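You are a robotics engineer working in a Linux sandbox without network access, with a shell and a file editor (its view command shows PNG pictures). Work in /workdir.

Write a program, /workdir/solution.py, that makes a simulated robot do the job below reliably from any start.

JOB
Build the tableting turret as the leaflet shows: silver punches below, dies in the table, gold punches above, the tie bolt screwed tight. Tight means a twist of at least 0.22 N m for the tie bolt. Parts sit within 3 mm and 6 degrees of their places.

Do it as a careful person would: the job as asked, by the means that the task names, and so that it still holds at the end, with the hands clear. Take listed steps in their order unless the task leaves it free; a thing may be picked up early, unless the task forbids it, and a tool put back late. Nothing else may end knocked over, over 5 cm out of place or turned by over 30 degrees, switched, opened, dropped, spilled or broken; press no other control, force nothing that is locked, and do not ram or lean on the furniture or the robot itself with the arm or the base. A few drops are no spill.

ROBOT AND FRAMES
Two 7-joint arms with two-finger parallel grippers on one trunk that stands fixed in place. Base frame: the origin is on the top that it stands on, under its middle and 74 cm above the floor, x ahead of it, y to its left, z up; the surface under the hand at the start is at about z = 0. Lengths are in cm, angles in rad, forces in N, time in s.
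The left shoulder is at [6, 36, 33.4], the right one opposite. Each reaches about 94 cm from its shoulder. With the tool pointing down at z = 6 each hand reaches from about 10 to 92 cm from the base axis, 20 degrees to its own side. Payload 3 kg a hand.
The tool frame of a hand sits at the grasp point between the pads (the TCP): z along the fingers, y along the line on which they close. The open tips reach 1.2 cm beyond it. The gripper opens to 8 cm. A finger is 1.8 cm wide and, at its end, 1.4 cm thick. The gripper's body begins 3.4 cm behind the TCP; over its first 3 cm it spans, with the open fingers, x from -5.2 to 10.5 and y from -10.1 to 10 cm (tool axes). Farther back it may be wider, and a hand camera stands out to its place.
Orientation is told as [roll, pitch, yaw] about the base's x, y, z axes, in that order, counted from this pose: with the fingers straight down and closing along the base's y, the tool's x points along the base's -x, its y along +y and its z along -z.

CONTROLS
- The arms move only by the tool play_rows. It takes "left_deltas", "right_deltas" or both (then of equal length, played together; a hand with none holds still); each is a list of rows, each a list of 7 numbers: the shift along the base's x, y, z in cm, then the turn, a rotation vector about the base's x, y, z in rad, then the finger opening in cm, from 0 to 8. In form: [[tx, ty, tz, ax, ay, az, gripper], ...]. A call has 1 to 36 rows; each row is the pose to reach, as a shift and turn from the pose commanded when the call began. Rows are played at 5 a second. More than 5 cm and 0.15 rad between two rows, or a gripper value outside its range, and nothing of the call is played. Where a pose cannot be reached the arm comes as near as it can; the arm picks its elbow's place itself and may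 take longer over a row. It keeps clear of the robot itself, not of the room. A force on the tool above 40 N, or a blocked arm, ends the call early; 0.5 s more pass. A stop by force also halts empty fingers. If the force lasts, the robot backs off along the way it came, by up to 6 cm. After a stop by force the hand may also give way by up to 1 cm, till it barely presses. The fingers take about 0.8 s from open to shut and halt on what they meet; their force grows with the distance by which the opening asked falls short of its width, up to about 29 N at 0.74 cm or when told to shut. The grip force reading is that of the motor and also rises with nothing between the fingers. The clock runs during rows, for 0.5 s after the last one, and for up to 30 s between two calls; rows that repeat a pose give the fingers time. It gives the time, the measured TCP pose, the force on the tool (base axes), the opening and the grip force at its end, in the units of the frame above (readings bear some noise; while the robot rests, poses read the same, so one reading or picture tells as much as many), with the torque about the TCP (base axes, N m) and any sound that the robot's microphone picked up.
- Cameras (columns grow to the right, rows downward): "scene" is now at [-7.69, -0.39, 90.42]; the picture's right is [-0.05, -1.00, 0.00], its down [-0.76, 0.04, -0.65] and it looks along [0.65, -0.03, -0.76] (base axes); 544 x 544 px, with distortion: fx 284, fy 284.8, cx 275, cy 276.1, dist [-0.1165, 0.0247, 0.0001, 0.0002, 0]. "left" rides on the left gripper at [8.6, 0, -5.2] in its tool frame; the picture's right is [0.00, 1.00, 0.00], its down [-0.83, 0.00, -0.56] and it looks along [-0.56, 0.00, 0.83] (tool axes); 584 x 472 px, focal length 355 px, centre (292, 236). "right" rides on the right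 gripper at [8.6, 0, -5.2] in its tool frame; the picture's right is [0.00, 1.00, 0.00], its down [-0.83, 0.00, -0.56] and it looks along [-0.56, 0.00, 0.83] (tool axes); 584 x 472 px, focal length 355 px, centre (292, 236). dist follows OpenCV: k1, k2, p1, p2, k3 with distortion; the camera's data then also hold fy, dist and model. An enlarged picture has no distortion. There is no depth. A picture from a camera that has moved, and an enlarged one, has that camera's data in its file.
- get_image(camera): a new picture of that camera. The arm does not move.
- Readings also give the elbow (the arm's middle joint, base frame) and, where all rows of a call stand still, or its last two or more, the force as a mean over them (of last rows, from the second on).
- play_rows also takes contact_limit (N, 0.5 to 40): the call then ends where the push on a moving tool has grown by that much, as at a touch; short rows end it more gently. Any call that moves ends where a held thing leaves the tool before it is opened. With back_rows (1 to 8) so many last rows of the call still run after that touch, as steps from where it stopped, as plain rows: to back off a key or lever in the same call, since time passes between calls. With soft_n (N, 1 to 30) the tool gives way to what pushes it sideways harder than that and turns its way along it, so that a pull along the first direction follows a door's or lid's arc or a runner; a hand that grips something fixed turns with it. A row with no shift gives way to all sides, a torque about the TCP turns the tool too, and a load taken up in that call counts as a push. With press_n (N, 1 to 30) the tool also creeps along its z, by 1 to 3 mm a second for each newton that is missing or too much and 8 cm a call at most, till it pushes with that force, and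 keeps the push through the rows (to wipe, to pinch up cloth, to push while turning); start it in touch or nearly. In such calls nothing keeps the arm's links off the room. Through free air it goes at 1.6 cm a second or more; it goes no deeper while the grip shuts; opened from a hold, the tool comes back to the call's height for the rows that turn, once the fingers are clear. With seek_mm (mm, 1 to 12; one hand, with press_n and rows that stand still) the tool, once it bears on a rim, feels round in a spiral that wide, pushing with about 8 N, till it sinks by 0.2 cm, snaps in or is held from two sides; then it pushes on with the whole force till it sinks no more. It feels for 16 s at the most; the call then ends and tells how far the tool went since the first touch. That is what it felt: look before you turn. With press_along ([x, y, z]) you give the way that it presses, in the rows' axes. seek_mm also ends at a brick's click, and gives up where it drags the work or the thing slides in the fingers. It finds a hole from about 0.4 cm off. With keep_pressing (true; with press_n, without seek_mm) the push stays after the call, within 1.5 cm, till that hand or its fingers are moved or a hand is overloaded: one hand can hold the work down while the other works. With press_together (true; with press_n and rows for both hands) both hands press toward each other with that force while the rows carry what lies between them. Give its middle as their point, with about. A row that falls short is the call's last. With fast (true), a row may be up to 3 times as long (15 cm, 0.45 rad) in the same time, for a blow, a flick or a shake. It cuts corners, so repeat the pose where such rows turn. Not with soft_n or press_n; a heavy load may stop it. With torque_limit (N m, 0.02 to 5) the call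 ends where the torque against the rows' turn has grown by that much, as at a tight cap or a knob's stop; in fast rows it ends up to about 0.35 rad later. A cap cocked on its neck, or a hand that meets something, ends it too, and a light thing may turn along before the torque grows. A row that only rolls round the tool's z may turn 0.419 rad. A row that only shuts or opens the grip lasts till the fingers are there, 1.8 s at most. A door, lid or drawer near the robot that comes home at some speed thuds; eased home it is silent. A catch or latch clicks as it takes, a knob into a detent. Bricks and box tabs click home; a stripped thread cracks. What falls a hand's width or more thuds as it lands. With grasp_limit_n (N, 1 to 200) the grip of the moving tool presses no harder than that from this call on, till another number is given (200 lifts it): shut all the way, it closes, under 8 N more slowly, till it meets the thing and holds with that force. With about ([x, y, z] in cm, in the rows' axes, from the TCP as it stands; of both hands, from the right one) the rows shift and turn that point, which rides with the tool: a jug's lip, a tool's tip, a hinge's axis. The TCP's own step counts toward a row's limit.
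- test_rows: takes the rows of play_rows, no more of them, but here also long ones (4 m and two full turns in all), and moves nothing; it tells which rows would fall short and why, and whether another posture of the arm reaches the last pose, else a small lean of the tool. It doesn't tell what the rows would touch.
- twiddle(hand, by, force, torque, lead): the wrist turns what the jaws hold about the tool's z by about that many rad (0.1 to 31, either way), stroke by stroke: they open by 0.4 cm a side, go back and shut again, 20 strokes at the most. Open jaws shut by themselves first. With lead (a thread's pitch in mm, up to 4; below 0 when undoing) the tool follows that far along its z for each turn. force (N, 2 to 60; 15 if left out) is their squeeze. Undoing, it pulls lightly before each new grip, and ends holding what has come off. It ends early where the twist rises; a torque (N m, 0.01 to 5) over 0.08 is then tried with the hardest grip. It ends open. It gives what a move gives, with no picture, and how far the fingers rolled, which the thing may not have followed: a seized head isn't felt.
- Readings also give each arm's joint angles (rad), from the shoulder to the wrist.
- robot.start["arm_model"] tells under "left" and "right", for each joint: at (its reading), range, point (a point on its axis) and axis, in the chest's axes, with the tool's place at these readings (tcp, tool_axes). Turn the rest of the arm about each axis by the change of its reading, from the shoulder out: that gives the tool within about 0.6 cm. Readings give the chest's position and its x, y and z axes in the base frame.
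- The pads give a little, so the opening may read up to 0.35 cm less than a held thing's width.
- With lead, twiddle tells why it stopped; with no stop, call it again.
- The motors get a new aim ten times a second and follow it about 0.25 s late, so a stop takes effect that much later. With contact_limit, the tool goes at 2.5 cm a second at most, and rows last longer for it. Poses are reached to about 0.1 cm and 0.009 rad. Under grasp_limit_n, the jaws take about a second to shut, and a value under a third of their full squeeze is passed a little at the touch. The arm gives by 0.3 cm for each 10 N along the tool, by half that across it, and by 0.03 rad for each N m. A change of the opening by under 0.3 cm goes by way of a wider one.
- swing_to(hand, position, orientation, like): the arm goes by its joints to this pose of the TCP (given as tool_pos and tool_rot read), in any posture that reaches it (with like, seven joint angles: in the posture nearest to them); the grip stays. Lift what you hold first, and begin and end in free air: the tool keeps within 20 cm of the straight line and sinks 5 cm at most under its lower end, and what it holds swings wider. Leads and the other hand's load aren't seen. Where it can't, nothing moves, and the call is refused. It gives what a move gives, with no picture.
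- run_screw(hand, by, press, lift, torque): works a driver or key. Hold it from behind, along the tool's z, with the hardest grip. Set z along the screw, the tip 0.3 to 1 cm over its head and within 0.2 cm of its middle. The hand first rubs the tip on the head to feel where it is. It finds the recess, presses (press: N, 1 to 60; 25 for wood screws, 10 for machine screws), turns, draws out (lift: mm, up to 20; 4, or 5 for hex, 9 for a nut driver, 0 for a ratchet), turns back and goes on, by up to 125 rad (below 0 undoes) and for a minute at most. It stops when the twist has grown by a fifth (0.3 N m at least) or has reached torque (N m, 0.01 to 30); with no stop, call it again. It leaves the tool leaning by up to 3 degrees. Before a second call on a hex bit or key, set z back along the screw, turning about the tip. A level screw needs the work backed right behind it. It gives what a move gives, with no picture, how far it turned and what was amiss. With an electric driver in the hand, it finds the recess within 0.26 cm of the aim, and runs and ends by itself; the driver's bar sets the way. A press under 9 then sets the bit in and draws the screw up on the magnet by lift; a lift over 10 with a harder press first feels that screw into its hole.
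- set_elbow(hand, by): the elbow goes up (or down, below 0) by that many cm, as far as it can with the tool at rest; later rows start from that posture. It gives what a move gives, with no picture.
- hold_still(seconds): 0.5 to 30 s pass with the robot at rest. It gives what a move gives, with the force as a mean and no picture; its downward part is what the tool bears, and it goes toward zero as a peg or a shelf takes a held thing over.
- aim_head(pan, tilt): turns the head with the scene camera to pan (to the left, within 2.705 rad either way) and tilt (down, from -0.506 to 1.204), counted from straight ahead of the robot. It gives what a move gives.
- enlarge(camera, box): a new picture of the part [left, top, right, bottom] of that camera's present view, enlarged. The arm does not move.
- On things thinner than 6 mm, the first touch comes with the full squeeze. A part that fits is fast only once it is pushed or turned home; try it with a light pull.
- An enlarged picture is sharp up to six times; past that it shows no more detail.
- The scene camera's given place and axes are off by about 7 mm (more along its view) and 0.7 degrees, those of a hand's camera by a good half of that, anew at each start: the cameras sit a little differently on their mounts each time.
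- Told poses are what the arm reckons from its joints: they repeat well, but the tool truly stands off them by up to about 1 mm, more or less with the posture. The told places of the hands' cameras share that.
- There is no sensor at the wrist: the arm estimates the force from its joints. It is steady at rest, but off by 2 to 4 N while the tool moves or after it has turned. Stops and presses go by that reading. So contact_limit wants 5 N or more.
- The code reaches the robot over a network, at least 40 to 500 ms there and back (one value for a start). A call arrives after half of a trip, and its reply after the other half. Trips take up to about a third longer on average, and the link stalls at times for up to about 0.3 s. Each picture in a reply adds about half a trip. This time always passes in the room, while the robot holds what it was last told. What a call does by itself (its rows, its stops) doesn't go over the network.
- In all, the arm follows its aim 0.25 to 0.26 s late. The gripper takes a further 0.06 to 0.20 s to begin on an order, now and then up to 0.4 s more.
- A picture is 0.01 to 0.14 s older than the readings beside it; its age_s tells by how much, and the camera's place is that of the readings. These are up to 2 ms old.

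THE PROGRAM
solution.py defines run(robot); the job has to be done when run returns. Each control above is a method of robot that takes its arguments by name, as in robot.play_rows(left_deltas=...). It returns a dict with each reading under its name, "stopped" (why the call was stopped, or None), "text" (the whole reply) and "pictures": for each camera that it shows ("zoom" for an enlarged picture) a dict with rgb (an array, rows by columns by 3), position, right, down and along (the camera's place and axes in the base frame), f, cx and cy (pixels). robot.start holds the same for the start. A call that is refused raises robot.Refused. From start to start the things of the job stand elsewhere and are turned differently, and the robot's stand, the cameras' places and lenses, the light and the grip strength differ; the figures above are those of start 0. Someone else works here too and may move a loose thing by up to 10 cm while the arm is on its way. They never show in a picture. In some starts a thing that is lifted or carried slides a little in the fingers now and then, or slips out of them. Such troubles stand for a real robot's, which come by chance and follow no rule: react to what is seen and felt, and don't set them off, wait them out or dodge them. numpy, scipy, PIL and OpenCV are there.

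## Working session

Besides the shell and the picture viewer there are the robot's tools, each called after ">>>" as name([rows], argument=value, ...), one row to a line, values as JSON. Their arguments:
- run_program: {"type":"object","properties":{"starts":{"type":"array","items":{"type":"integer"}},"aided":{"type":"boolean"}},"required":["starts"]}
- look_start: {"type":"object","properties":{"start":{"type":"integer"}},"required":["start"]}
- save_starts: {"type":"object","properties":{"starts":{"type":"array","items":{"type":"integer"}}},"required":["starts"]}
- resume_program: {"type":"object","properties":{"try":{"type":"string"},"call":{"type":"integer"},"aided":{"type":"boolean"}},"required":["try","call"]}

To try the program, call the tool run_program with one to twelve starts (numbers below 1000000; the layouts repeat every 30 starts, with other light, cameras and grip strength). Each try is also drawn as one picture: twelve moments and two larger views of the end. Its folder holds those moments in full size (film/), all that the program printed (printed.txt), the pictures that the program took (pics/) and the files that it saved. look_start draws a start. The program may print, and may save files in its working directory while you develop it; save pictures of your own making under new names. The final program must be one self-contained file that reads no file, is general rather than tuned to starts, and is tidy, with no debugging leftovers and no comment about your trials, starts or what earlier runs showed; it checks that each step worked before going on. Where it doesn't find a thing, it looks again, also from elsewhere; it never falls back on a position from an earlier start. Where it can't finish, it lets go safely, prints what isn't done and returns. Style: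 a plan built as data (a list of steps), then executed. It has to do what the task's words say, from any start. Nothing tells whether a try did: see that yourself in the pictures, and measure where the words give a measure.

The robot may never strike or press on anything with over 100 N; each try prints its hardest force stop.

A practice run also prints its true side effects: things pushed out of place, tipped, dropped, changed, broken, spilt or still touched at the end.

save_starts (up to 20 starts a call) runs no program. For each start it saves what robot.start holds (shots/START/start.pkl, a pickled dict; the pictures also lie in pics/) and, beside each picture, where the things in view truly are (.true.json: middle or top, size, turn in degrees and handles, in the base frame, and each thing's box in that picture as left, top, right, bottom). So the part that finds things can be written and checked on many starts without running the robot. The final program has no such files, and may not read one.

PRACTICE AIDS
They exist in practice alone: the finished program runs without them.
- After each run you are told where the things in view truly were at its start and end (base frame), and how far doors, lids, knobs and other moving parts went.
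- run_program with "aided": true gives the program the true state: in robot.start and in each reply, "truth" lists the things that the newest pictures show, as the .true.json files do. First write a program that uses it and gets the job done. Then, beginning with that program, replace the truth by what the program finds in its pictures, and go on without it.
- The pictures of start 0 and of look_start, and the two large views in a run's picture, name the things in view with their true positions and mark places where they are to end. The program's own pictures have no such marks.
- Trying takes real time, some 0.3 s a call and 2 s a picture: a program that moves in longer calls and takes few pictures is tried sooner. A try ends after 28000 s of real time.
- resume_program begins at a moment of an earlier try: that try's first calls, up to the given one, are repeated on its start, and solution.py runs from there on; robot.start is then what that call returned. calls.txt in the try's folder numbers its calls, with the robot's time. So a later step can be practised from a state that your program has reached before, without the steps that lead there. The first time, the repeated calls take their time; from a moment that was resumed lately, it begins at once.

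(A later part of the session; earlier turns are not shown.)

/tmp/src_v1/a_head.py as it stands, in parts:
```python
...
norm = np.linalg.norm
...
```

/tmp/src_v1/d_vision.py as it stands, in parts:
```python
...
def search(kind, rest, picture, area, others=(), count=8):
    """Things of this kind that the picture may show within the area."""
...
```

>>> run_program(starts=[0,1,3,4,8,9,10,14,20,24,27,28], aided=true)

```text
start 0: the program ran to its end; ended at 171 s after 57 calls; force stops 0; side effects: none; picture: runs/023_start0/film.png
truly, at the start (base frame, cm): turret base middle [78.0, 0.5, 6.6], turned 89.0 degrees; die table middle [82.7, -15.6, 3.9], turned 82.0 degrees; punch guide middle [81.2, 17.1, 2.2], turned 21.0 degrees; lower punch middle [61.7, -31.5, 7.5], turned 86.0 degrees; ring die middle [58.4, -40.6, 1.1], turned -101.0 degrees; upper punch middle [59.7, 7.0, 7.5], turned 95.0 degrees; lower punch middle [62.1, -26.0, 7.5], turned 86.0 degrees; ring die middle [77.7, -49.0, 1.1], turned 178.0 degrees; upper punch middle [59.2, 12.5, 7.5], turned 95.0 degrees; lower punch middle [62.5, -20.5, 7.5], turned 86.0 degrees; ring die middle [93.7, -38.2, 1.1], turned -96.0 degrees; upper punch middle [58.7, 18.0, 7.5], turned 95.0 degrees; lower punch middle [62.9, -15.0, 7.5], turned 86.0 degrees; ring die middle [85.2, -31.8, 1.1], turned -165.0 degrees; upper punch middle [58.2, 23.5, 7.5], turned 95.0 degrees; tie bolt middle [55.3, -4.1, 1.2], turned 133.0 degrees
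truly, at the end (base frame, cm): turret base middle [78.4, 47.9, 6.6], turned -155.0 degrees; die table middle [82.7, -15.6, 3.9], turned 82.0 degrees; punch guide middle [81.2, 17.1, 2.2], turned 21.0 degrees; lower punch middle [61.7, -31.5, 7.5], turned 86.0 degrees; ring die middle [58.4, -40.6, 1.1], turned -101.0 degrees; upper punch middle [59.7, 7.0, 7.5], turned 95.0 degrees; lower punch middle [62.1, -26.0, 7.5], turned 86.0 degrees; ring die middle [77.7, -49.0, 1.1], turned 178.0 degrees; upper punch middle [59.2, 12.5, 7.5], turned 95.0 degrees; lower punch middle [62.5, -20.5, 7.5], turned 86.0 degrees; ring die middle [93.7, -38.2, 1.1], turned -96.0 degrees; upper punch middle [58.7, 18.0, 7.5], turned 95.0 degrees; lower punch middle [62.9, -15.0, 7.5], turned 86.0 degrees; ring die middle [85.2, -31.8, 1.1], turned -165.0 degrees; upper punch middle [58.2, 23.5, 7.5], turned 95.0 degrees; tie bolt middle [55.3, -4.1, 1.2], turned 133.0 degrees
bring the turret base within reach: the turret base did not come up
bring the turret base within reach: the turret base is not where it was
EXIT lost turret base

start 1: the program ran to its end; ended at 321 s after 149 calls; force stops 0; side effects: none; picture: runs/023_start1/film.png
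truly, at the start (base frame, cm): turret base middle [25.5, 3.0, 6.6], turned -90.0 degrees; die table middle [16.1, 18.7, 3.9], turned -91.0 degrees; punch guide middle [24.9, -18.3, 2.2], turned -100.0 degrees; lower punch middle [41.5, 34.3, 7.5], turned -87.0 degrees; ring die middle [40.2, 2.8, 1.1], turned 176.0 degrees; upper punch middle [45.9, -5.3, 7.5], turned -102.0 degrees; lower punch middle [41.8, 28.8, 7.5], turned -87.0 degrees; ring die middle [25.1, 34.6, 1.5], turned 137.0 degrees; upper punch middle [44.7, -10.7, 7.5], turned -102.0 degrees; lower punch middle [42.1, 23.3, 7.5], turned -87.0 degrees; ring die middle [28.4, 14.2, 1.1], turned 115.0 degrees; upper punch middle [43.5, -16.1, 7.5], turned -102.0 degrees; lower punch middle [42.5, 17.9, 7.5], turned -87.0 degrees; ring die middle [35.8, 42.3, 1.1], turned 82.0 degrees; upper punch middle [42.3, -21.4, 7.5], turned -102.0 degrees; tie bolt middle [31.5, -40.8, 1.2], turned 117.0 degrees
truly, at the end (base frame, cm): turret base middle [25.5, 3.0, 6.6], turned -90.0 degrees; die table middle [25.5, 3.0, 16.3], turned 0.0 degrees; punch guide middle [24.9, -18.3, 2.2], turned -100.0 degrees; lower punch middle [21.7, 2.9, 7.9], turned -95.0 degrees; ring die middle [47.5, 0.6, 1.1], turned 168.0 degrees; upper punch middle [45.9, -5.3, 7.5], turned -102.0 degrees; ring die middle [25.1, 34.6, 1.5], turned 137.0 degrees; upper punch middle [44.7, -10.7, 7.5], turned -102.0 degrees; lower punch middle [25.5, -0.8, 7.9], turned -71.0 degrees; ring die middle [29.3, 3.0, 14.3], turned 101.0 degrees; upper punch middle [43.5, -16.1, 7.5], turned -102.0 degrees; lower punch middle [29.3, 3.0, 7.9], turned -158.0 degrees; ring die middle [35.8, 42.3, 1.1], turned 82.0 degrees; upper punch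 middle [42.3, -21.4, 7.5], turned -102.0 degrees; tie bolt middle [31.5, -40.8, 1.2], turned 117.0 degrees; turret leaflet middle [60.9, 3.0, 13.3], turned -90.0 degrees
fit ring die 2 of 4: the ring die slipped out of the left hand
EXIT lost ring die

start 3: the program ran to its end; ended at 820 s after 352 calls; force stops 0; side effects: none; picture: runs/023_start3/film.png
truly, at the start (base frame, cm): turret base middle [85.9, -1.0, 6.6], turned 84.0 degrees; die table middle [75.5, -18.6, 3.9], turned 111.0 degrees; punch guide middle [80.8, 20.4, 2.2], turned -91.0 degrees; lower punch middle [55.0, -28.8, 7.5], turned 80.0 degrees; ring die middle [81.3, -37.9, 1.5], turned 148.0 degrees; upper punch middle [65.1, 4.2, 7.5], turned 83.0 degrees; lower punch middle [56.0, -23.3, 7.5], turned 80.0 degrees; ring die middle [78.0, -32.0, 1.5], turned 105.0 degrees; upper punch middle [65.8, 9.7, 7.5], turned 83.0 degrees; lower punch middle [56.9, -17.9, 7.5], turned 80.0 degrees; ring die middle [65.3, -47.6, 1.1], turned 50.0 degrees; upper punch middle [66.4, 15.1, 7.5], turned 83.0 degrees; lower punch middle [57.9, -12.5, 7.5], turned 80.0 degrees; ring die middle [59.0, -35.9, 1.1], turned 103.0 degrees; upper punch middle [67.1, 20.6, 7.5], turned 83.0 degrees; tie bolt middle [58.2, 18.3, 1.2], turned -2.0 degrees
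truly, at the end (base frame, cm): turret base middle [79.2, 45.8, 6.6], turned -153.0 degrees; die table middle [79.2, 45.8, 16.3], turned -154.0 degrees; punch guide middle [79.2, 45.8, 21.6], turned -63.0 degrees; lower punch middle [75.8, 44.2, 7.9], turned 173.0 degrees; ring die middle [80.9, 42.5, 14.3], turned -92.0 degrees; upper punch middle [65.1, 4.2, 7.5], turned 83.0 degrees; lower punch middle [80.9, 42.5, 7.9], turned 134.0 degrees; upper punch middle [65.8, 9.7, 7.5], turned 83.0 degrees; lower punch middle [77.5, 49.2, 7.9], turned 100.0 degrees; ring die middle [75.8, 44.2, 14.3], turned 166.0 degrees; upper punch middle [66.4, 15.1, 7.5], turned 83.0 degrees; upper punch middle [80.9, 42.5, 21.2], turned 117.0 degrees; tie bolt middle [79.2, 45.8, 19.3], turned -115.0 degrees; grey punch block middle [66.4, 15.1, 2.7], turned 83.0 degrees
bring the turret base within reach: the turret base did not come up
fit ring die 2 of 4: the left arm refused: it found no way there; nothing moved
fit upper punch 1 of 4: the upper punch did not come to rest at its place
EXIT lost upper punch

start 4: the program ran to its end; ended at 133 s after 52 calls; force stops 1, the hardest at 40 N; side effects: none; picture: runs/023_start4/film.png
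truly, at the start (base frame, cm): turret base middle [74.5, -3.0, 6.6], turned 90.0 degrees; die table middle [89.9, -5.3, 3.9], turned 88.0 degrees; punch guide middle [86.2, 12.1, 2.2], turned -3.0 degrees; lower punch middle [60.7, -32.6, 7.5], turned 89.0 degrees; ring die middle [93.2, -27.1, 1.1], turned -177.0 degrees; upper punch middle [60.8, 4.2, 7.5], turned 87.0 degrees; lower punch middle [60.8, -27.1, 7.5], turned 89.0 degrees; ring die middle [81.3, -15.0, 1.1], turned 111.0 degrees; upper punch middle [61.1, 9.7, 7.5], turned 87.0 degrees; lower punch middle [61.0, -21.6, 7.5], turned 89.0 degrees; ring die middle [92.4, -21.4, 1.1], turned 175.0 degrees; upper punch middle [61.4, 15.2, 7.5], turned 87.0 degrees; lower punch middle [61.1, -16.2, 7.5], turned 89.0 degrees; ring die middle [69.8, -38.7, 1.5], turned -58.0 degrees; upper punch middle [61.7, 20.7, 7.5], turned 87.0 degrees; tie bolt middle [52.4, 15.6, 1.2], turned 32.0 degrees
truly, at the end (base frame, cm): turret base middle [75.5, 1.1, 6.6], turned 104.0 degrees; die table middle [89.9, -5.3, 3.9], turned 88.0 degrees; punch guide middle [86.2, 12.1, 2.2], turned -3.0 degrees; lower punch middle [60.7, -32.6, 7.5], turned 89.0 degrees; ring die middle [93.2, -27.1, 1.1], turned -177.0 degrees; upper punch middle [60.8, 4.2, 7.5], turned 87.0 degrees; lower punch middle [60.8, -27.1, 7.5], turned 89.0 degrees; ring die middle [81.3, -15.0, 1.1], turned 111.0 degrees; upper punch middle [61.1, 9.7, 7.5], turned 87.0 degrees; lower punch middle [61.0, -21.6, 7.5], turned 89.0 degrees; ring die middle [92.4, -21.4, 1.1], turned 175.0 degrees; upper punch middle [61.4, 15.2, 7.5], turned 87.0 degrees; lower punch middle [61.1, -16.2, 7.5], turned 89.0 degrees; ring die middle [69.8, -38.7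, 1.5], turned -58.0 degrees; upper punch middle [61.7, 20.7, 7.5], turned 87.0 degrees; tie bolt middle [52.4, 15.6, 1.2], turned 32.0 degrees
bring the turret base within reach: the turret base did not come up
EXIT lost turret base

start 8: the program ran to its end; ended at 125 s after 50 calls; force stops 0; side effects: none; picture: runs/023_start8/film.png
truly, at the start (base frame, cm): turret base middle [75.6, -0.3, 6.6], turned 82.0 degrees; die table middle [75.0, -19.5, 3.9], turned 102.0 degrees; punch guide middle [86.1, 21.8, 2.2], turned -64.0 degrees; lower punch middle [61.6, -35.2, 7.5], turned 89.0 degrees; ring die middle [49.4, -30.0, 1.1], turned 154.0 degrees; upper punch middle [61.0, 3.0, 7.5], turned 90.0 degrees; lower punch middle [61.7, -29.7, 7.5], turned 89.0 degrees; ring die middle [53.5, -13.2, 1.1], turned -114.0 degrees; upper punch middle [61.0, 8.5, 7.5], turned 90.0 degrees; lower punch middle [61.8, -24.2, 7.5], turned 89.0 degrees; ring die middle [72.5, -46.7, 1.1], turned 81.0 degrees; upper punch middle [61.0, 14.0, 7.5], turned 90.0 degrees; lower punch middle [61.9, -18.7, 7.5], turned 89.0 degrees; ring die middle [87.1, -14.1, 1.1], turned -150.0 degrees; upper punch middle [61.0, 19.5, 7.5], turned 90.0 degrees; tie bolt middle [54.3, -1.6, 1.2], turned -174.0 degrees
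truly, at the end (base frame, cm): turret base middle [82.1, 27.6, 8.7], turned 88.0 degrees; die table middle [75.0, -19.5, 3.9], turned 102.0 degrees; punch guide middle [87.1, 20.6, 2.2], turned -71.0 degrees; lower punch middle [61.6, -35.2, 7.5], turned 89.0 degrees; ring die middle [49.4, -30.0, 1.1], turned 154.0 degrees; upper punch middle [61.0, 3.0, 7.5], turned 90.0 degrees; lower punch middle [61.7, -29.7, 7.5], turned 89.0 degrees; ring die middle [53.5, -13.2, 1.1], turned -114.0 degrees; upper punch middle [61.0, 8.5, 7.5], turned 90.0 degrees; lower punch middle [61.8, -24.2, 7.5], turned 89.0 degrees; ring die middle [72.5, -46.7, 1.1], turned 81.0 degrees; upper punch middle [61.0, 14.0, 7.5], turned 90.0 degrees; lower punch middle [61.9, -18.7, 7.5], turned 89.0 degrees; ring die middle [87.1, -14.1, 1.1], turned -150.0 degrees; upper punch middle [61.0, 19.5, 7.5], turned 90.0 degrees; tie bolt middle [54.3, -1.6, 1.2], turned -174.0 degrees
bring the turret base within reach: the turret base did not come up
EXIT lost turret base

start 9: the program ran to its end; ended at 131 s after 52 calls; force stops 1, the hardest at 40 N; side effects: none; picture: runs/023_start9/film.png
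truly, at the start (base frame, cm): turret base middle [82.5, -1.5, 6.6], turned -18.0 degrees; die table middle [75.5, -19.5, 3.9], turned 99.0 degrees; punch guide middle [78.8, 23.2, 2.2], turned 110.0 degrees; lower punch middle [54.6, -25.6, 7.5], turned 66.0 degrees; ring die middle [54.9, -35.4, 1.1], turned 27.0 degrees; upper punch middle [58.1, -1.7, 7.5], turned 86.0 degrees; lower punch middle [56.8, -20.6, 7.5], turned 66.0 degrees; ring die middle [77.3, -37.8, 1.5], turned 64.0 degrees; upper punch middle [58.6, 3.8, 7.5], turned 86.0 degrees; lower punch middle [59.1, -15.6, 7.5], turned 66.0 degrees; ring die middle [60.6, -41.0, 1.1], turned 72.0 degrees; upper punch middle [59.0, 9.2, 7.5], turned 86.0 degrees; lower punch middle [61.4, -10.6, 7.5], turned 66.0 degrees; ring die middle [88.0, -25.6, 1.1], turned 24.0 degrees; upper punch middle [59.4, 14.7, 7.5], turned 86.0 degrees; tie bolt middle [68.1, 40.1, 1.2], turned 77.0 degrees
truly, at the end (base frame, cm): turret base middle [82.0, 1.0, 6.6], turned -13.0 degrees; die table middle [75.5, -19.5, 3.9], turned 99.0 degrees; punch guide middle [78.8, 23.2, 2.2], turned 110.0 degrees; lower punch middle [54.6, -25.6, 7.5], turned 66.0 degrees; ring die middle [54.9, -35.4, 1.1], turned 27.0 degrees; upper punch middle [58.1, -1.7, 7.5], turned 86.0 degrees; lower punch middle [56.8, -20.6, 7.5], turned 66.0 degrees; ring die middle [77.3, -37.8, 1.5], turned 64.0 degrees; upper punch middle [58.6, 3.8, 7.5], turned 86.0 degrees; lower punch middle [59.1, -15.6, 7.5], turned 66.0 degrees; ring die middle [60.6, -41.0, 1.1], turned 72.0 degrees; upper punch middle [59.0, 9.2, 7.5], turned 86.0 degrees; lower punch middle [61.4, -10.6, 7.5], turned 66.0 degrees; ring die middle [88.0, -25.6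, 1.1], turned 24.0 degrees; upper punch middle [59.4, 14.7, 7.5], turned 86.0 degrees; grey punch block middle [59.0, 9.2, 2.7], turned 86.0 degrees
bring the turret base within reach: the turret base did not come up
EXIT lost turret base

start 10: the program ran to its end; ended at 293 s after 140 calls; force stops 0; side effects: none; picture: runs/023_start10/film.png
truly, at the start (base frame, cm): turret base middle [24.8, -7.4, 6.6], turned -92.0 degrees; die table middle [28.8, 9.6, 3.9], turned -74.0 degrees; punch guide middle [22.6, -28.9, 2.2], turned -164.0 degrees; lower punch middle [44.1, 22.7, 7.5], turned -90.0 degrees; ring die middle [8.4, 9.8, 1.1], turned -11.0 degrees; upper punch middle [38.5, -16.7, 7.5], turned -92.0 degrees; lower punch middle [44.2, 17.2, 7.5], turned -90.0 degrees; ring die middle [36.1, 32.0, 1.1], turned 115.0 degrees; upper punch middle [38.3, -22.2, 7.5], turned -92.0 degrees; lower punch middle [44.2, 11.7, 7.5], turned -90.0 degrees; ring die middle [15.2, 3.7, 1.1], turned -6.0 degrees; upper punch middle [38.1, -27.7, 7.5], turned -92.0 degrees; lower punch middle [44.2, 6.2, 7.5], turned -90.0 degrees; ring die middle [27.4, 28.2, 1.5], turned 146.0 degrees; upper punch middle [37.9, -33.2, 7.5], turned -92.0 degrees; tie bolt middle [45.9, -29.9, 1.2], turned 175.0 degrees
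truly, at the end (base frame, cm): turret base middle [24.8, -7.4, 6.6], turned -92.0 degrees; die table middle [24.9, -7.4, 16.3], turned -92.0 degrees; punch guide middle [22.6, -28.9, 2.2], turned -164.0 degrees; lower punch middle [21.0, -7.2, 7.9], turned 174.0 degrees; ring die middle [8.4, 9.8, 1.1], turned -11.0 degrees; upper punch middle [38.5, -16.7, 7.5], turned -92.0 degrees; lower punch middle [25.0, -3.6, 7.9], turned -120.0 degrees; ring die middle [28.6, -7.5, 14.3], turned 116.0 degrees; upper punch middle [38.3, -22.2, 7.5], turned -92.0 degrees; ring die middle [8.2, 3.7, 1.1], turned -9.0 degrees; upper punch middle [38.1, -27.7, 7.5], turned -92.0 degrees; ring die middle [27.4, 28.2, 1.5], turned 146.0 degrees; upper punch middle [37.9, -33.2, 7.5], turned -92.0 degrees; tie bolt middle [45.9, -29.9, 1.2], turned 175.0 degrees; die tray middle [25.5, 25.5, 0.6], turned -90.0 degrees; white punch block middle [44.2, 14.5, 1.5], turned -90.0 degrees
fit ring die 2 of 4: the ring die is not where it was
EXIT lost ring die

start 14: the program ran to its end; ended at 243 s after 84 calls; force stops 0; side effects: none; picture: runs/023_start14/film.png
truly, at the start (base frame, cm): turret base middle [19.0, -1.0, 6.6], turned 140.0 degrees; die table middle [19.1, 18.3, 3.9], turned -89.0 degrees; punch guide middle [24.6, -19.6, 2.2], turned 102.0 degrees; lower punch middle [39.6, 35.6, 7.5], turned -93.0 degrees; ring die middle [7.4, 23.0, 1.1], turned 82.0 degrees; upper punch middle [39.1, 0.3, 7.5], turned -92.0 degrees; lower punch middle [39.3, 30.1, 7.5], turned -93.0 degrees; ring die middle [47.5, 24.9, 1.1], turned -108.0 degrees; upper punch middle [38.9, -5.1, 7.5], turned -92.0 degrees; lower punch middle [39.0, 24.6, 7.5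], turned -93.0 degrees; ring die middle [40.1, 47.1, 1.1], turned 91.0 degrees; upper punch middle [38.7, -10.6, 7.5], turned -92.0 degrees; lower punch middle [38.6, 19.1, 7.5], turned -93.0 degrees; ring die middle [57.5, 25.6, 1.1], turned 134.0 degrees; upper punch middle [38.6, -16.1, 7.5], turned -92.0 degrees; tie bolt middle [38.6, -38.3, 1.2], turned -114.0 degrees
truly, at the end (base frame, cm): turret base middle [28.6, 11.6, 6.6], turned -154.0 degrees; die table middle [17.8, 19.3, 3.9], turned -90.0 degrees; punch guide middle [24.6, -19.6, 2.2], turned 102.0 degrees; ring die middle [7.4, 23.0, 1.1], turned 82.0 degrees; upper punch middle [39.1, 0.3, 7.5], turned -92.0 degrees; upper punch middle [38.9, -5.1, 7.5], turned -92.0 degrees; upper punch middle [38.7, -10.6, 7.5], turned -92.0 degrees; upper punch middle [38.6, -16.1, 7.5], turned -92.0 degrees; tie bolt middle [38.6, -38.3, 1.2], turned -114.0 degrees; white punch block middle [39.1, 27.3, 1.5], turned -93.0 degrees; grey punch block middle [38.7, -10.6, 2.7], turned -92.0 degrees; turret leaflet middle [56.9, -1.2, 13.3], turned -83.0 degrees; die tray middle [25.5, 35.5, 0.6], turned -90.0 degrees
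bring the turret base within reach: the turret base did not come up
bring the turret base within reach: the turret base did not come up
bring the turret base within reach: the turret base did not come up
EXIT lost turret base

start 20: the program ran to its end; ended at 163 s after 71 calls; force stops 0; side effects: none; picture: runs/023_start20/film.png
truly, at the start (base frame, cm): turret base middle [86.5, -1.2, 6.6], turned 85.0 degrees; die table middle [73.9, -17.6, 3.9], turned 93.0 degrees; punch guide middle [75.2, 18.9, 2.2], turned 167.0 degrees; lower punch middle [59.0, -25.8, 7.5], turned 86.0 degrees; ring die middle [87.0, -21.3, 1.1], turned -95.0 degrees; upper punch middle [57.4, 0.0, 7.5], turned 92.0 degrees; lower punch middle [59.4, -20.3, 7.5], turned 86.0 degrees; ring die middle [74.8, 3.8, 1.1], turned -159.0 degrees; upper punch middle [57.2, 5.5, 7.5], turned 92.0 degrees; lower punch middle [59.8, -14.8, 7.5], turned 86.0 degrees; ring die middle [65.7, -50.4, 1.1], turned 119.0 degrees; upper punch middle [57.1, 11.0, 7.5], turned 92.0 degrees; lower punch middle [60.2, -9.4, 7.5], turned 86.0 degrees; ring die middle [71.2, -37.7, 1.5], turned 179.0 degrees; upper punch middle [56.9, 16.5, 7.5], turned 92.0 degrees; tie bolt middle [56.1, 33.7, 1.2], turned -60.0 degrees
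truly, at the end (base frame, cm): turret base middle [86.4, -1.2, 6.6], turned 85.0 degrees; die table middle [48.4, -46.0, 3.9], turned 75.0 degrees; punch guide middle [75.2, 18.9, 2.2], turned 167.0 degrees; lower punch middle [59.0, -25.8, 7.5], turned 86.0 degrees; ring die middle [87.0, -21.3, 1.1], turned -95.0 degrees; upper punch middle [57.4, 0.0, 7.5], turned 92.0 degrees; lower punch middle [59.4, -20.3, 7.5], turned 86.0 degrees; ring die middle [74.8, 3.8, 1.1], turned -159.0 degrees; upper punch middle [57.2, 5.5, 7.5], turned 92.0 degrees; lower punch middle [59.8, -14.8, 7.5], turned 86.0 degrees; upper punch middle [57.1, 11.0, 7.5], turned 92.0 degrees; lower punch middle [60.2, -9.4, 7.5], turned 86.0 degrees; upper punch middle [56.9, 16.5, 7.5], turned 92.0 degrees; tie bolt middle [56.1, 33.7, 1.2], turned -60.0 degrees; grey punch block middle [57.1, 11.0, 2.7], turned 92.0 degrees; white punch block middle [59.6, -17.6, 1.5], turned 86.0 degrees
bring the turret base within reach: the turret base did not come up
EXIT lost turret base

start 24: the program ran to its end; ended at 303 s after 153 calls; force stops 0; side effects: none; picture: runs/023_start24/film.png
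truly, at the start (base frame, cm): turret base middle [24.7, 2.8, 6.6], turned -95.0 degrees; die table middle [22.1, 20.3, 3.9], turned 4.0 degrees; punch guide middle [23.8, -17.7, 2.2], turned 168.0 degrees; lower punch middle [40.4, 28.3, 7.5], turned -75.0 degrees; upper punch middle [39.0, -3.0, 7.5], turned -90.0 degrees; lower punch middle [41.8, 23.0, 7.5], turned -75.0 degrees; ring die middle [35.4, 46.3, 1.1], turned 170.0 degrees; upper punch middle [39.0, -8.5, 7.5], turned -90.0 degrees; lower punch middle [43.3, 17.7, 7.5], turned -75.0 degrees; ring die middle [39.2, 35.8, 1.1], turned -52.0 degrees; upper punch middle [39.0, -14.0, 7.5], turned -90.0 degrees; lower punch middle [44.7, 12.3, 7.5], turned -75.0 degrees; ring die middle [7.0, 7.5, 1.1], turned 104.0 degrees; upper punch middle [39.0, -19.5, 7.5], turned -90.0 degrees; tie bolt middle [46.6, -26.8, 1.2], turned 79.0 degrees; turret leaflet middle [60.9, 3.0, 13.3], turned -90.0 degrees
truly, at the end (base frame, cm): turret base middle [24.7, 2.8, 6.6], turned -95.0 degrees; die table middle [24.6, 2.8, 16.3], turned 175.0 degrees; punch guide middle [23.8, -17.7, 2.2], turned 168.0 degrees; lower punch middle [20.8, 3.1, 7.9], turned -70.0 degrees; ring die middle [17.9, 48.6, 1.1], turned -20.0 degrees; upper punch middle [39.0, -3.0, 7.5], turned -90.0 degrees; lower punch middle [24.9, 6.6, 7.9], turned -112.0 degrees; ring die middle [24.3, -1.0, 14.3], turned 91.0 degrees; upper punch middle [39.0, -8.5, 7.5], turned -90.0 degrees; lower punch middle [24.3, -1.0, 7.9], turned -125.0 degrees; ring die middle [28.4, 2.5, 14.3], turned 62.0 degrees; upper punch middle [39.0, -14.0, 7.5], turned -90.0 degrees; ring die middle [7.0, 7.5, 1.1], turned 104.0 degrees; upper punch middle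 [39.0, -19.5, 7.5], turned -90.0 degrees; tie bolt middle [46.6, -26.8, 1.2], turned 79.0 degrees; grey punch block middle [39.0, -14.0, 2.7], turned -90.0 degrees
fit ring die 2 of 4: the ring die did not come to rest at its place
EXIT lost ring die

start 27: the program ran to its end; ended at 1440 s after 501 calls; force stops 0; side effects: none; picture: runs/023_start27/film.png
truly, at the start (base frame, cm): turret base middle [74.5, -3.0, 6.6], turned 90.0 degrees; die table middle [93.0, -12.5, 3.9], turned -99.0 degrees; punch guide middle [88.3, 14.4, 2.2], turned -65.0 degrees; lower punch middle [60.8, -31.5, 7.5], turned 95.0 degrees; ring die middle [53.6, -6.9, 1.1], turned 71.0 degrees; upper punch middle [64.1, 12.2, 7.5], turned 71.0 degrees; lower punch middle [60.4, -26.0, 7.5], turned 95.0 degrees; ring die middle [52.5, -14.6, 1.1], turned -172.0 degrees; upper punch middle [65.8, 17.4, 7.5], turned 71.0 degrees; lower punch middle [59.9, -20.5, 7.5], turned 95.0 degrees; ring die middle [50.5, -35.0, 1.1], turned 85.0 degrees; upper punch middle [67.6, 22.6, 7.5], turned 71.0 degrees; lower punch middle [59.4, -15.0, 7.5], turned 95.0 degrees; ring die middle [75.5, -38.6, 1.5], turned -63.0 degrees; upper punch middle [69.3, 27.8, 7.5], turned 71.0 degrees; tie bolt middle [55.7, 8.5, 1.2], turned -171.0 degrees
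truly, at the end (base frame, cm): turret base middle [49.5, 36.0, 6.6], turned 136.0 degrees; die table middle [49.5, 36.0, 16.3], turned -44.0 degrees; punch guide middle [49.5, 36.0, 21.6], turned -134.0 degrees; lower punch middle [46.9, 33.3, 7.9], turned -47.0 degrees; upper punch middle [64.1, 12.2, 7.5], turned 71.0 degrees; lower punch middle [46.8, 38.6, 7.9], turned -70.0 degrees; upper punch middle [65.8, 17.4, 7.5], turned 71.0 degrees; lower punch middle [52.9, 32.0, 7.9], turned 157.0 degrees; ring die middle [46.8, 38.7, 14.3], turned -142.0 degrees; upper punch middle [67.6, 22.6, 7.5], turned 71.0 degrees; ring die middle [46.9, 33.3, 14.3], turned -1.0 degrees; upper punch middle [69.3, 27.8, 7.5], turned 71.0 degrees; tie bolt middle [79.4, 46.0, 1.2], turned 89.0 degrees
bring the turret base within reach: the turret base did not come up
fit the die table: the die table did not go in
fit the die table: the die table did not go in
fit the die table: the die table did not go in
fit the tie bolt: the tie bolt did not go in
fit the tie bolt: the tie bolt did not go in
fit the tie bolt: the tie bolt did not go in
fit the tie bolt: the tie bolt did not go in
fit the tie bolt: the tie bolt did not go in
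fit the tie bolt: the tie bolt did not go in
Not done: fit the tie bolt; screw the tie bolt tight; fit upper punch 1 of 4; fit upper punch 2 of 4; fit upper punch 3 of 4; fit upper punch 4 of 4

start 28: the program ran to its end; ended at 809 s after 336 calls; force stops 0; side effects: none; picture: runs/023_start28/film.png
truly, at the start (base frame, cm): turret base middle [78.6, 2.4, 6.6], turned -93.0 degrees; die table middle [82.7, -19.1, 3.9], turned -91.0 degrees; punch guide middle [80.0, 20.4, 2.2], turned -144.0 degrees; lower punch middle [61.5, -32.4, 7.5], turned 89.0 degrees; ring die middle [71.8, -10.0, 1.1], turned 62.0 degrees; upper punch middle [64.5, 0.1, 7.5], turned 110.0 degrees; lower punch middle [61.6, -26.9, 7.5], turned 89.0 degrees; ring die middle [51.6, -29.1, 1.1], turned 64.0 degrees; upper punch middle [62.7, 5.3, 7.5], turned 110.0 degrees; lower punch middle [61.7, -21.4, 7.5], turned 89.0 degrees; ring die middle [85.7, -34.2, 1.1], turned -164.0 degrees; upper punch middle [60.8, 10.5, 7.5], turned 110.0 degrees; lower punch middle [61.8, -15.9, 7.5], turned 89.0 degrees; ring die middle [56.4, -7.8, 1.1], turned -175.0 degrees; upper punch middle [58.9, 15.6, 7.5], turned 110.0 degrees; tie bolt middle [60.2, 22.0, 6.8], turned 79.0 degrees
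truly, at the end (base frame, cm): turret base middle [48.9, 42.0, 6.6], turned 60.0 degrees; die table middle [48.9, 42.0, 16.3], turned -30.0 degrees; punch guide middle [48.9, 42.0, 21.6], turned -119.0 degrees; lower punch middle [47.1, 38.7, 7.9], turned -1.0 degrees; upper punch middle [45.6, 43.9, 21.2], turned -175.0 degrees; lower punch middle [45.6, 43.9, 7.9], turned -74.0 degrees; ring die middle [45.6, 43.9, 14.3], turned -158.0 degrees; upper punch middle [47.1, 38.6, 21.2], turned 77.0 degrees; lower punch middle [52.2, 40.1, 7.9], turned -92.0 degrees; ring die middle [47.1, 38.7, 14.3], turned -72.0 degrees; upper punch middle [50.8, 45.3, 21.2], turned 72.0 degrees; upper punch middle [52.2, 40.1, 21.2], turned 151.0 degrees; tie bolt middle [48.9, 42.0, 19.3], turned 74.0 degrees
bring the turret base within reach: the turret base did not come up
bring the turret base within reach: the turret base did not come up
The turret is built.
```

```bash
cd /workdir; grep -B7 -m1 TROUBLE runs/023_start0/debug.txt | cut -c1-200; echo; grep -B12 -m1 TROUBLE runs/023_start24/debug.txt | cut -c1-200; echo;  grep -B9 'TROUBLE the upper' runs/023_start3/debug.txt | cut -c1-200; echo; sed -n '/lower punch 1/,/TROUBLE/p' runs/023_start27/debug.txt | grep -v '# play_rows .["]stopped in row' | cut -c1-170
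```

```text
[40 86s cpu112] calibrated 108 [[-0.23, -0.19, -0.4, 0.35, -0.22, -0.42, -0.01], [0.1, 0.47, 0.24, 0.16, -0.38, 0.3, 0.01]]
[40 86s cpu112] STEP bring the turret base within reach 
[40 86s cpu120] site [-5.5, 3.0, 0.0] 9.26 [] 1
[40 86s cpu128] site [-6.0, -3.0, 0.0] 9.71 [] 0
[40 86s cpu129] take turret base [78.0, 0.5, 6.6] left cost 0.62 w 3.0 tilt 15
[42 118s cpu130]    seen 0.94 moved [0.03, -0.0, -0.0] ('off', [-0.01, -0.04, -0.03], 'tilt', 0, 'yaw', np.float64(-0.5))
[45 125s cpu130]    shut 2.97 err [-0.0, 0.08, 0.06] F [-5.4, 3.7, 4.5]
[46 126s cpu130] TROUBLE the turret base did not come up 

[130 268s cpu161]    lowered; left 0.01 err [-0.03, -0.03] F [0.2, 1.1, 0.0]
[133 271s cpu161]    rest 0.96 moved [-0.0, 0.02, -0.16] ('off', [-0.05, -0.03, 0.03], 'tilt', 0)
[133 271s cpu161] STEP fit ring die 2 of 4 
[133 271s cpu163] take ring die [35.4, 46.3, 1.1] left cost 2.38 w 3.0 tilt 30
[136 280s cpu163]    seen 1.0 moved [-0.07, -0.03, 0.0] ('off', [-0.08, -0.04, 0.01], 'tilt', 0)
[139 285s cpu163]    shut 2.9 err [-0.02, 0.03, 0.01] F [-0.5, -0.9, -1.4]
[140 286s cpu163]    put [24.3, -0.9, 13.2] cost 0.96
[143 291s cpu163]    held ('off', [-0.06, 0.08, 0.03], 'tilt', 0) w 2.9 F [0.0, 1.3, -4.6]
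[143 291s cpu163]    host 0.88 0.98 moved [0.01, -0.1, -0.0] ('off', [-0.03, -0.05, -0.01], 'tilt', 0, 'yaw', np.float64(-0.0))
[146 295s cpu163]    lowered; left -0.01 err [0.01, 0.09] F [0.9, 2.8, -0.7]
[149 298s cpu164]    rest 0.94 moved [-0.01, 0.01, 0.69] ('off', [0.0, -0.04, 0.03], 'tilt', 0)
[151 300s cpu164]    rest 0.94 moved [0.03, -0.0, 0.43] ('off', [0.0, -0.04, 0.03], 'tilt', 0)
[153 302s cpu164] TROUBLE the ring die did not come to rest at its place 

[337 780s cpu270]    shut 1.86 err [0.03, 0.02, 0.05] F [-0.2, 0.0, 0.9]
[338 782s cpu270]    put [80.6, 42.9, 14.5] cost 0.46
[340 785s cpu270]    held ('off', [-0.06, -0.09, -0.0], 'tilt', 0) w 1.86 F [0.9, 4.2, -1.9]
[340 785s cpu270]    host 0.65 0.99 moved [-0.04, 0.01, 0.0] ('off', [-0.24, 0.05, 0.04], 'tilt', 0, 'yaw', np.float64(-0.5))
[343 792s cpu270]    lowered; left 0.6 err [0.08, -0.06] F [1.6, -1.0, -5.5]
[344 810s cpu270]     # play_rows ['the left tool went since the first touch: [0.44, -0.51, -0.08]']
[345 811s cpu270]    lowered; left -0.16 err [-0.07, 0.0] F [-0.5, 6.1, 8.2]
[348 814s cpu271]    rest 0.72 moved [0.04, 0.02, 0.49] ('off', [-0.5, 0.32, 0.01], 'tilt', 0)
[350 816s cpu271]    rest 0.56 moved [0.04, 0.02, 0.49] ('off', [-0.5, 0.32, 0.01], 'tilt', 0)
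[352 820s cpu271] TROUBLE the upper punch did not come to rest at its place 

[56 152s cpu133] STEP fit lower punch 1 of 4 
[56 152s cpu136] take lower punch [59.5, -15.1, 7.5] left cost 1.02 w 1.1 tilt 0
[58 174s cpu136]    seen 0.95 moved [-0.03, -0.03, -0.0] ('off', [0.04, -0.13, -0.03], 'tilt', 0)
[61 180s cpu136]    shut 1.08 err [-0.03, 0.03, -0.02] F [-0.6, -0.4, 1.7]
[62 181s cpu136]    put [52.3, 38.6, 1.2] cost 0.64
[65 186s cpu136]    held ('off', [-0.03, -0.05, 0.02], 'tilt', 0) w 1.08 F [-1.4, 0.1, -1.9]
[65 186s cpu137]    host 0.8 0.99 moved [-0.02, -0.03, -0.0] ('off', [-0.01, -0.14, -0.03], 'tilt', 0, 'yaw', np.float64(-0.0))
[68 193s cpu137]    lowered; left 0.03 err [0.02, 0.05] F [0.4, -1.0, -4.6]
[71 196s cpu137]    rest 0.92 moved [0.04, -0.04, -0.09] ('off', [-0.07, -0.11, -0.03], 'tilt', 0)
[71 196s cpu137] STEP fit lower punch 2 of 4 
[71 196s cpu139] take lower punch [60.0, -20.6, 7.5] left cost 1.22 w 1.1 tilt 0
[73 203s cpu139]    seen 0.95 moved [-0.04, -0.04, -0.0] ('off', [0.03, -0.13, -0.03], 'tilt', 0)
[76 209s cpu139]    shut 1.08 err [-0.01, -0.02, 0.0] F [-0.3, 1.2, 1.3]
[77 210s cpu139]    put [52.3, 33.2, 1.2] cost 0.71
[80 215s cpu140]    held ('off', [0.1, -0.02, 0.05], 'tilt', 0) w 1.08 F [0.2, -0.6, -2.2]
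[80 215s cpu140]    host 0.73 0.99 moved [0.01, 0.03, -0.0] ('off', [-0.0, -0.11, -0.03], 'tilt', 0, 'yaw', np.float64(-0.0))
[83 222s cpu140]    lowered; left -0.01 err [0.07, -0.03] F [1.4, -0.1, -3.1]
[86 225s cpu140]    rest 0.94 moved [0.02, 0.01, 0.06] ('off', [0.03, -0.05, -0.03], 'tilt', 0)
[86 225s cpu140] STEP fit lower punch 3 of 4 
[86 225s cpu143] take lower punch [60.4, -26.1, 7.5] left cost 1.6 w 1.1 tilt 15
[88 233s cpu143]    seen 0.97 moved [-0.11, 0.04, -0.0] ('off', [-0.06, -0.03, -0.03], 'tilt', 0)
[91 239s cpu143]    shut 1.08 err [-0.04, -0.01, -0.0] F [0.1, 0.8, -1.2]
[92 241s cpu143]    put [46.9, 38.5, 1.2] cost 0.79
[96 250s cpu145]    held ('off', [-0.06, 0.04, -0.04], 'tilt', 0) w 1.08 F [-1.0, -0.6, -6.6]
[96 250s cpu145]    host 0.62 0.99 moved [0.04, -0.01, -0.0] ('off', [0.04, -0.12, -0.03], 'tilt', 0, 'yaw', np.float64(-0.0))
[99 257s cpu145]    lowered; left -0.02 err [-0.03, 0.07] F [-0.4, 0.7, -2.7]
[102 260s cpu145]    rest 0.9 moved [-0.0, -0.02, 0.03] ('off', [0.0, -0.08, -0.03], 'tilt', 0)
[102 260s cpu145] STEP fit lower punch 4 of 4 
[102 260s cpu147] take lower punch [60.9, -31.6, 7.5] right cost 1.63 w 1.1 tilt 15
[105 267s cpu147]    seen 0.88 moved [-0.11, -0.01, -0.0] ('off', [0.02, -0.06, -0.03], 'tilt', 0)
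[108 273s cpu147]    shut 1.08 err [-0.02, 0.02, -0.02] F [-0.7, -0.6, 0.5]
[109 275s cpu147]    put [47.0, 33.1, 1.2] cost 0.68
[112 281s cpu147]    held ('off', [0.17, 0.12, 0.09], 'tilt', 0) w 1.08 F [-0.9, -2.9, -3.8]
[112 281s cpu147]    host 0.73 0.96 moved [-0.03, 0.12, -0.0] ('off', [0.01, -0.01, -0.03], 'tilt', 0, 'yaw', np.float64(0.0))
[115 288s cpu147]    lowered; left 0.03 err [0.01, 0.02] F [-1.3, -0.8, 2.7]
[118 291s cpu147]    rest 0.87 moved [0.01, -0.02, 0.1] ('off', [0.07, 0.06, -0.03], 'tilt', 0)
[118 291s cpu147] STEP fit the die table 
[118 291s cpu148] take die table [93.1, -12.5, 3.9] right cost 6.74 w 3.0 tilt 45
[121 298s cpu149]    seen 0.99 moved [0.01, 0.05, 0.0] ('off', [0.1, 0.03, -0.05], 'tilt', 0, 'yaw', np.float64(-0.2))
[124 304s cpu149]    shut 2.97 err [-0.0, -0.01, -0.03] F [-1.9, -1.3, 1.5]
[125 306s cpu149]    put [49.6, 36.0, 12.4] cost 1.12
[129 319s cpu149]    held ('off', [0.1, -0.51, 0.03], 'tilt', 13, 'yaw', np.float64(0.3)) w 2.97 F [1.4, 2.2, -4.9]
[129 319s cpu149]    host 0.0 0.0 moved [0.0, 0.0, 0.0] ('off', [0.01, -0.01, -0.03], 'tilt', 0, 'yaw', np.float64(0.0))
[132 325s cpu149]    lowered; left 1.53 err [-0.03, 0.0] F [-0.3, 1.6, -5.4]
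[133 342s cpu149]     # play_rows ['the right tool went since the first touch: [-0.08, -0.02, -0.12]']
[134 344s cpu149]    lowered; left 1.39 err [0.04, -0.06] F [-0.9, 2.5, -1.1]
[135 361s cpu149]     # play_rows ['the right tool went since the first touch: [-0.09, -0.08, -0.07]']
[136 362s cpu149]    lowered; left 1.33 err [0.04, -0.06] F [-0.9, 2.4, -1.5]
[137 379s cpu149]     # play_rows ['the right tool went since the first touch: [-0.1, -0.06, 0.0]']
[137 379s cpu149] TROUBLE the die table did not go in 
```

```bash
cd /workdir && cat > my/held.py <<'E'
import re,sys,ast,numpy as np
for f in sys.argv[1:]:
    take=None;n=0
    for l in open(f+'/debug.txt'):
        if '] take' in l: take=l.strip()
        m=re.search(r"held \('off', (\[.*?\]), 'tilt', (\d+)",l)
        if m:
            n+=1
            if np.linalg.norm(ast.literal_eval(m[1]))>.33 or 1<int(m[2])<75: print(f.split('/')[-1],re.sub(r'\[\d+ .*?\] take','',take),'|',l.split()[0],m[1],m[2])
    print(f,n)
E
python my/held.py runs/019_* runs/023_*; python - <<'E'
import pickle
D=pickle.load(open('/workdir/runs/023_start27/log.pkl','rb'))
for i in range(122,130):
    k,a,r=D['log'][i]; print(i+1,k,r.get('right_grip_force'),r.get('right_tool_pos'),r.get('right_contact_force'),r.get('right_moment'),[(t['centre'],t['tilt']) for t in r['truth'] if t['name']=='die table'])
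D=pickle.load(open('/workdir/runs/023_start1/log.pkl','rb'))
for i in range(142,149):
    k,a,r=D['log'][i]; print(i+1,k,r.get('time'),r.get('left_grip_force'),r.get('left_width'),r.get('left_tool_pos'),[(t['centre'],t['tilt']) for t in r['truth'] if t['name']=='ring die'],[l for l in r['text'].split('\n') if 'sound' in l or 'thud' in l])
E
```

```text
runs/019_start13 15
runs/019_start2 15
runs/019_start7 16
runs/019_start9 0
runs/023_start0 1
runs/023_start1 6
runs/023_start10 6
runs/023_start14 2
runs/023_start20 1
runs/023_start24 7
023_start27  die table [93.1, -12.5, 3.9] right cost 6.74 w 3.0 tilt 45 | [129 [0.1, -0.51, 0.03] 13
023_start27  die table [93.1, -12.5, 3.9] right cost 6.74 w 3.0 tilt 45 | [141 [0.17, 0.51, 0.17] 9
023_start27  die table [75.5, -4.1, 3.9] right cost 1.08 w 3.0 tilt 15 | [166 [0.29, 0.15, -0.08] 12
023_start27  die table [75.2, -4.5, 3.9] right cost 1.34 w 3.0 tilt 15 | [191 [0.18, 0.16, 0.1] 8
023_start27  tie bolt [71.8, -3.5, 1.2] left cost 2.63 w 0.8 tilt 90 | [353 [-0.04, 0.02, 0.51] 74
023_start27  tie bolt [79.6, 45.9, 1.2] left cost 2.58 w 0.8 tilt 90 | [381 [-0.01, -0.03, 0.41] 76
023_start27  tie bolt [79.5, 45.9, 1.2] left cost 2.91 w 0.8 tilt 90 | [410 [0.08, 0.03, 0.47] 76
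023_start27  tie bolt [79.6, 45.6, 1.2] left cost 3.47 w 0.8 tilt 90 | [438 [0.09, -0.01, 0.38] 77
023_start27  tie bolt [79.6, 45.9, 1.2] left cost 4.24 w 0.8 tilt 90 | [466 [0.09, -0.04, 0.44] 77
023_start27  tie bolt [79.5, 45.8, 1.2] left cost 3.35 w 0.8 tilt 90 | [494 [0.06, -0.03, 0.35] 77
runs/023_start27 31
runs/023_start28 18
023_start3  turret base [85.8, -0.8, 6.6] left cost 1.15 w 3.0 tilt 30 | [50 [-0.02, -0.19, 0.9] 0
023_start3  ring die [78.1, -31.9, 1.5] right cost 4.37 w 3.0 tilt 30 | [143 [-0.05, 0.2, 0.54] 3
023_start3  tie bolt [57.9, 18.3, 1.3] left cost 7.03 w 0.8 tilt 120 | [303 [-0.03, 0.11, 0.81] 98
runs/023_start3 19
runs/023_start4 0
runs/023_start8 0
runs/023_start9 0
123 play_rows 0.1 [92.47, -12.98, 6.49] [-0.5, 0.4, 0.2] [0.13, -0.01, -0.05] [([93.0, -12.5, 3.9], 0)]
124 play_rows 34.8 [92.46, -12.94, 6.47] [-1.9, -1.3, 1.5] [0.32, 0.24, 0.24] [([93.0, -12.5, 3.9], 0)]
125 play_rows 35.3 [92.49, -12.94, 9.54] [0.3, 0.7, -7.8] [-0.04, -0.13, -0.06] [([93.0, -12.5, 6.9], 0)]
126 swing_to 35.2 [78.96, 6.03, 14.29] [-0.2, -0.7, -8.1] [0.14, -0.14, 0.08] [([79.5, 6.2, 11.6], 9)]
127 swing_to 34.9 [58.03, -5.02, 48.02] [1.3, 3.3, -6.2] [-0.08, -0.37, -0.07] [([58.1, -5.0, 44.9], 12)]
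128 swing_to 35.3 [49.63, 35.22, 24.06] [1.4, 2.2, -4.9] [-0.14, -1.07, -0.15] [([49.6, 36.5, 21.3], 13)]
129 get_image None None None None [([49.5, 36.5, 21.4], 13)]
130 play_rows 35.0 [49.63, 35.21, 22.32] [1.1, 3.0, -6.6] [-0.12, -1.12, -0.19] [([49.6, 36.5, 19.6], 12)]
143 play_rows 308.6 0.1 4.37 [40.68, 3.39, 6.41] [([40.2, 2.8, 1.1], 0), ([25.1, 34.6, 1.5], 0), ([29.3, 3.0, 14.3], 0), ([35.8, 42.3, 1.1], 0)] []
144 play_rows 311.0 0.0 4.37 [40.09, 2.48, 2.55] [([40.2, 2.8, 1.1], 0), ([25.1, 34.6, 1.5], 0), ([29.3, 3.0, 14.3], 0), ([35.8, 42.3, 1.1], 0)] []
145 play_rows 312.5 26.0 2.92 [40.1, 2.48, 2.55] [([40.2, 2.7, 1.1], 0), ([25.1, 34.6, 1.5], 0), ([29.3, 3.0, 14.3], 0), ([35.8, 42.3, 1.1], 0)] []
146 play_rows 314.0 26.4 2.92 [40.12, 2.54, 5.55] [([40.2, 2.8, 4.1], 0), ([25.1, 34.6, 1.5], 0), ([29.3, 3.0, 14.3], 0), ([35.8, 42.3, 1.1], 0)] []
147 swing_to 317.5 20.3 0.0 [59.38, 19.77, 34.3] [([47.5, 0.6, 1.1], 0), ([25.1, 34.6, 1.5], 0), ([29.3, 3.0, 14.3], 0), ([35.8, 42.3, 1.1], 0)] []
148 play_rows 319.1 0.0 3.0 [59.24, 19.26, 33.77] [([47.5, 0.6, 1.1], 0), ([25.1, 34.6, 1.5], 0), ([29.3, 3.0, 14.3], 0), ([35.8, 42.3, 1.1], 0)] []
149 play_rows 320.5 0.1 3.0 [59.88, 20.41, 38.66] [([47.5, 0.6, 1.1], 0), ([25.1, 34.6, 1.5], 0), ([29.3, 3.0, 14.3], 0), ([35.8, 42.3, 1.1], 0)] []
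```

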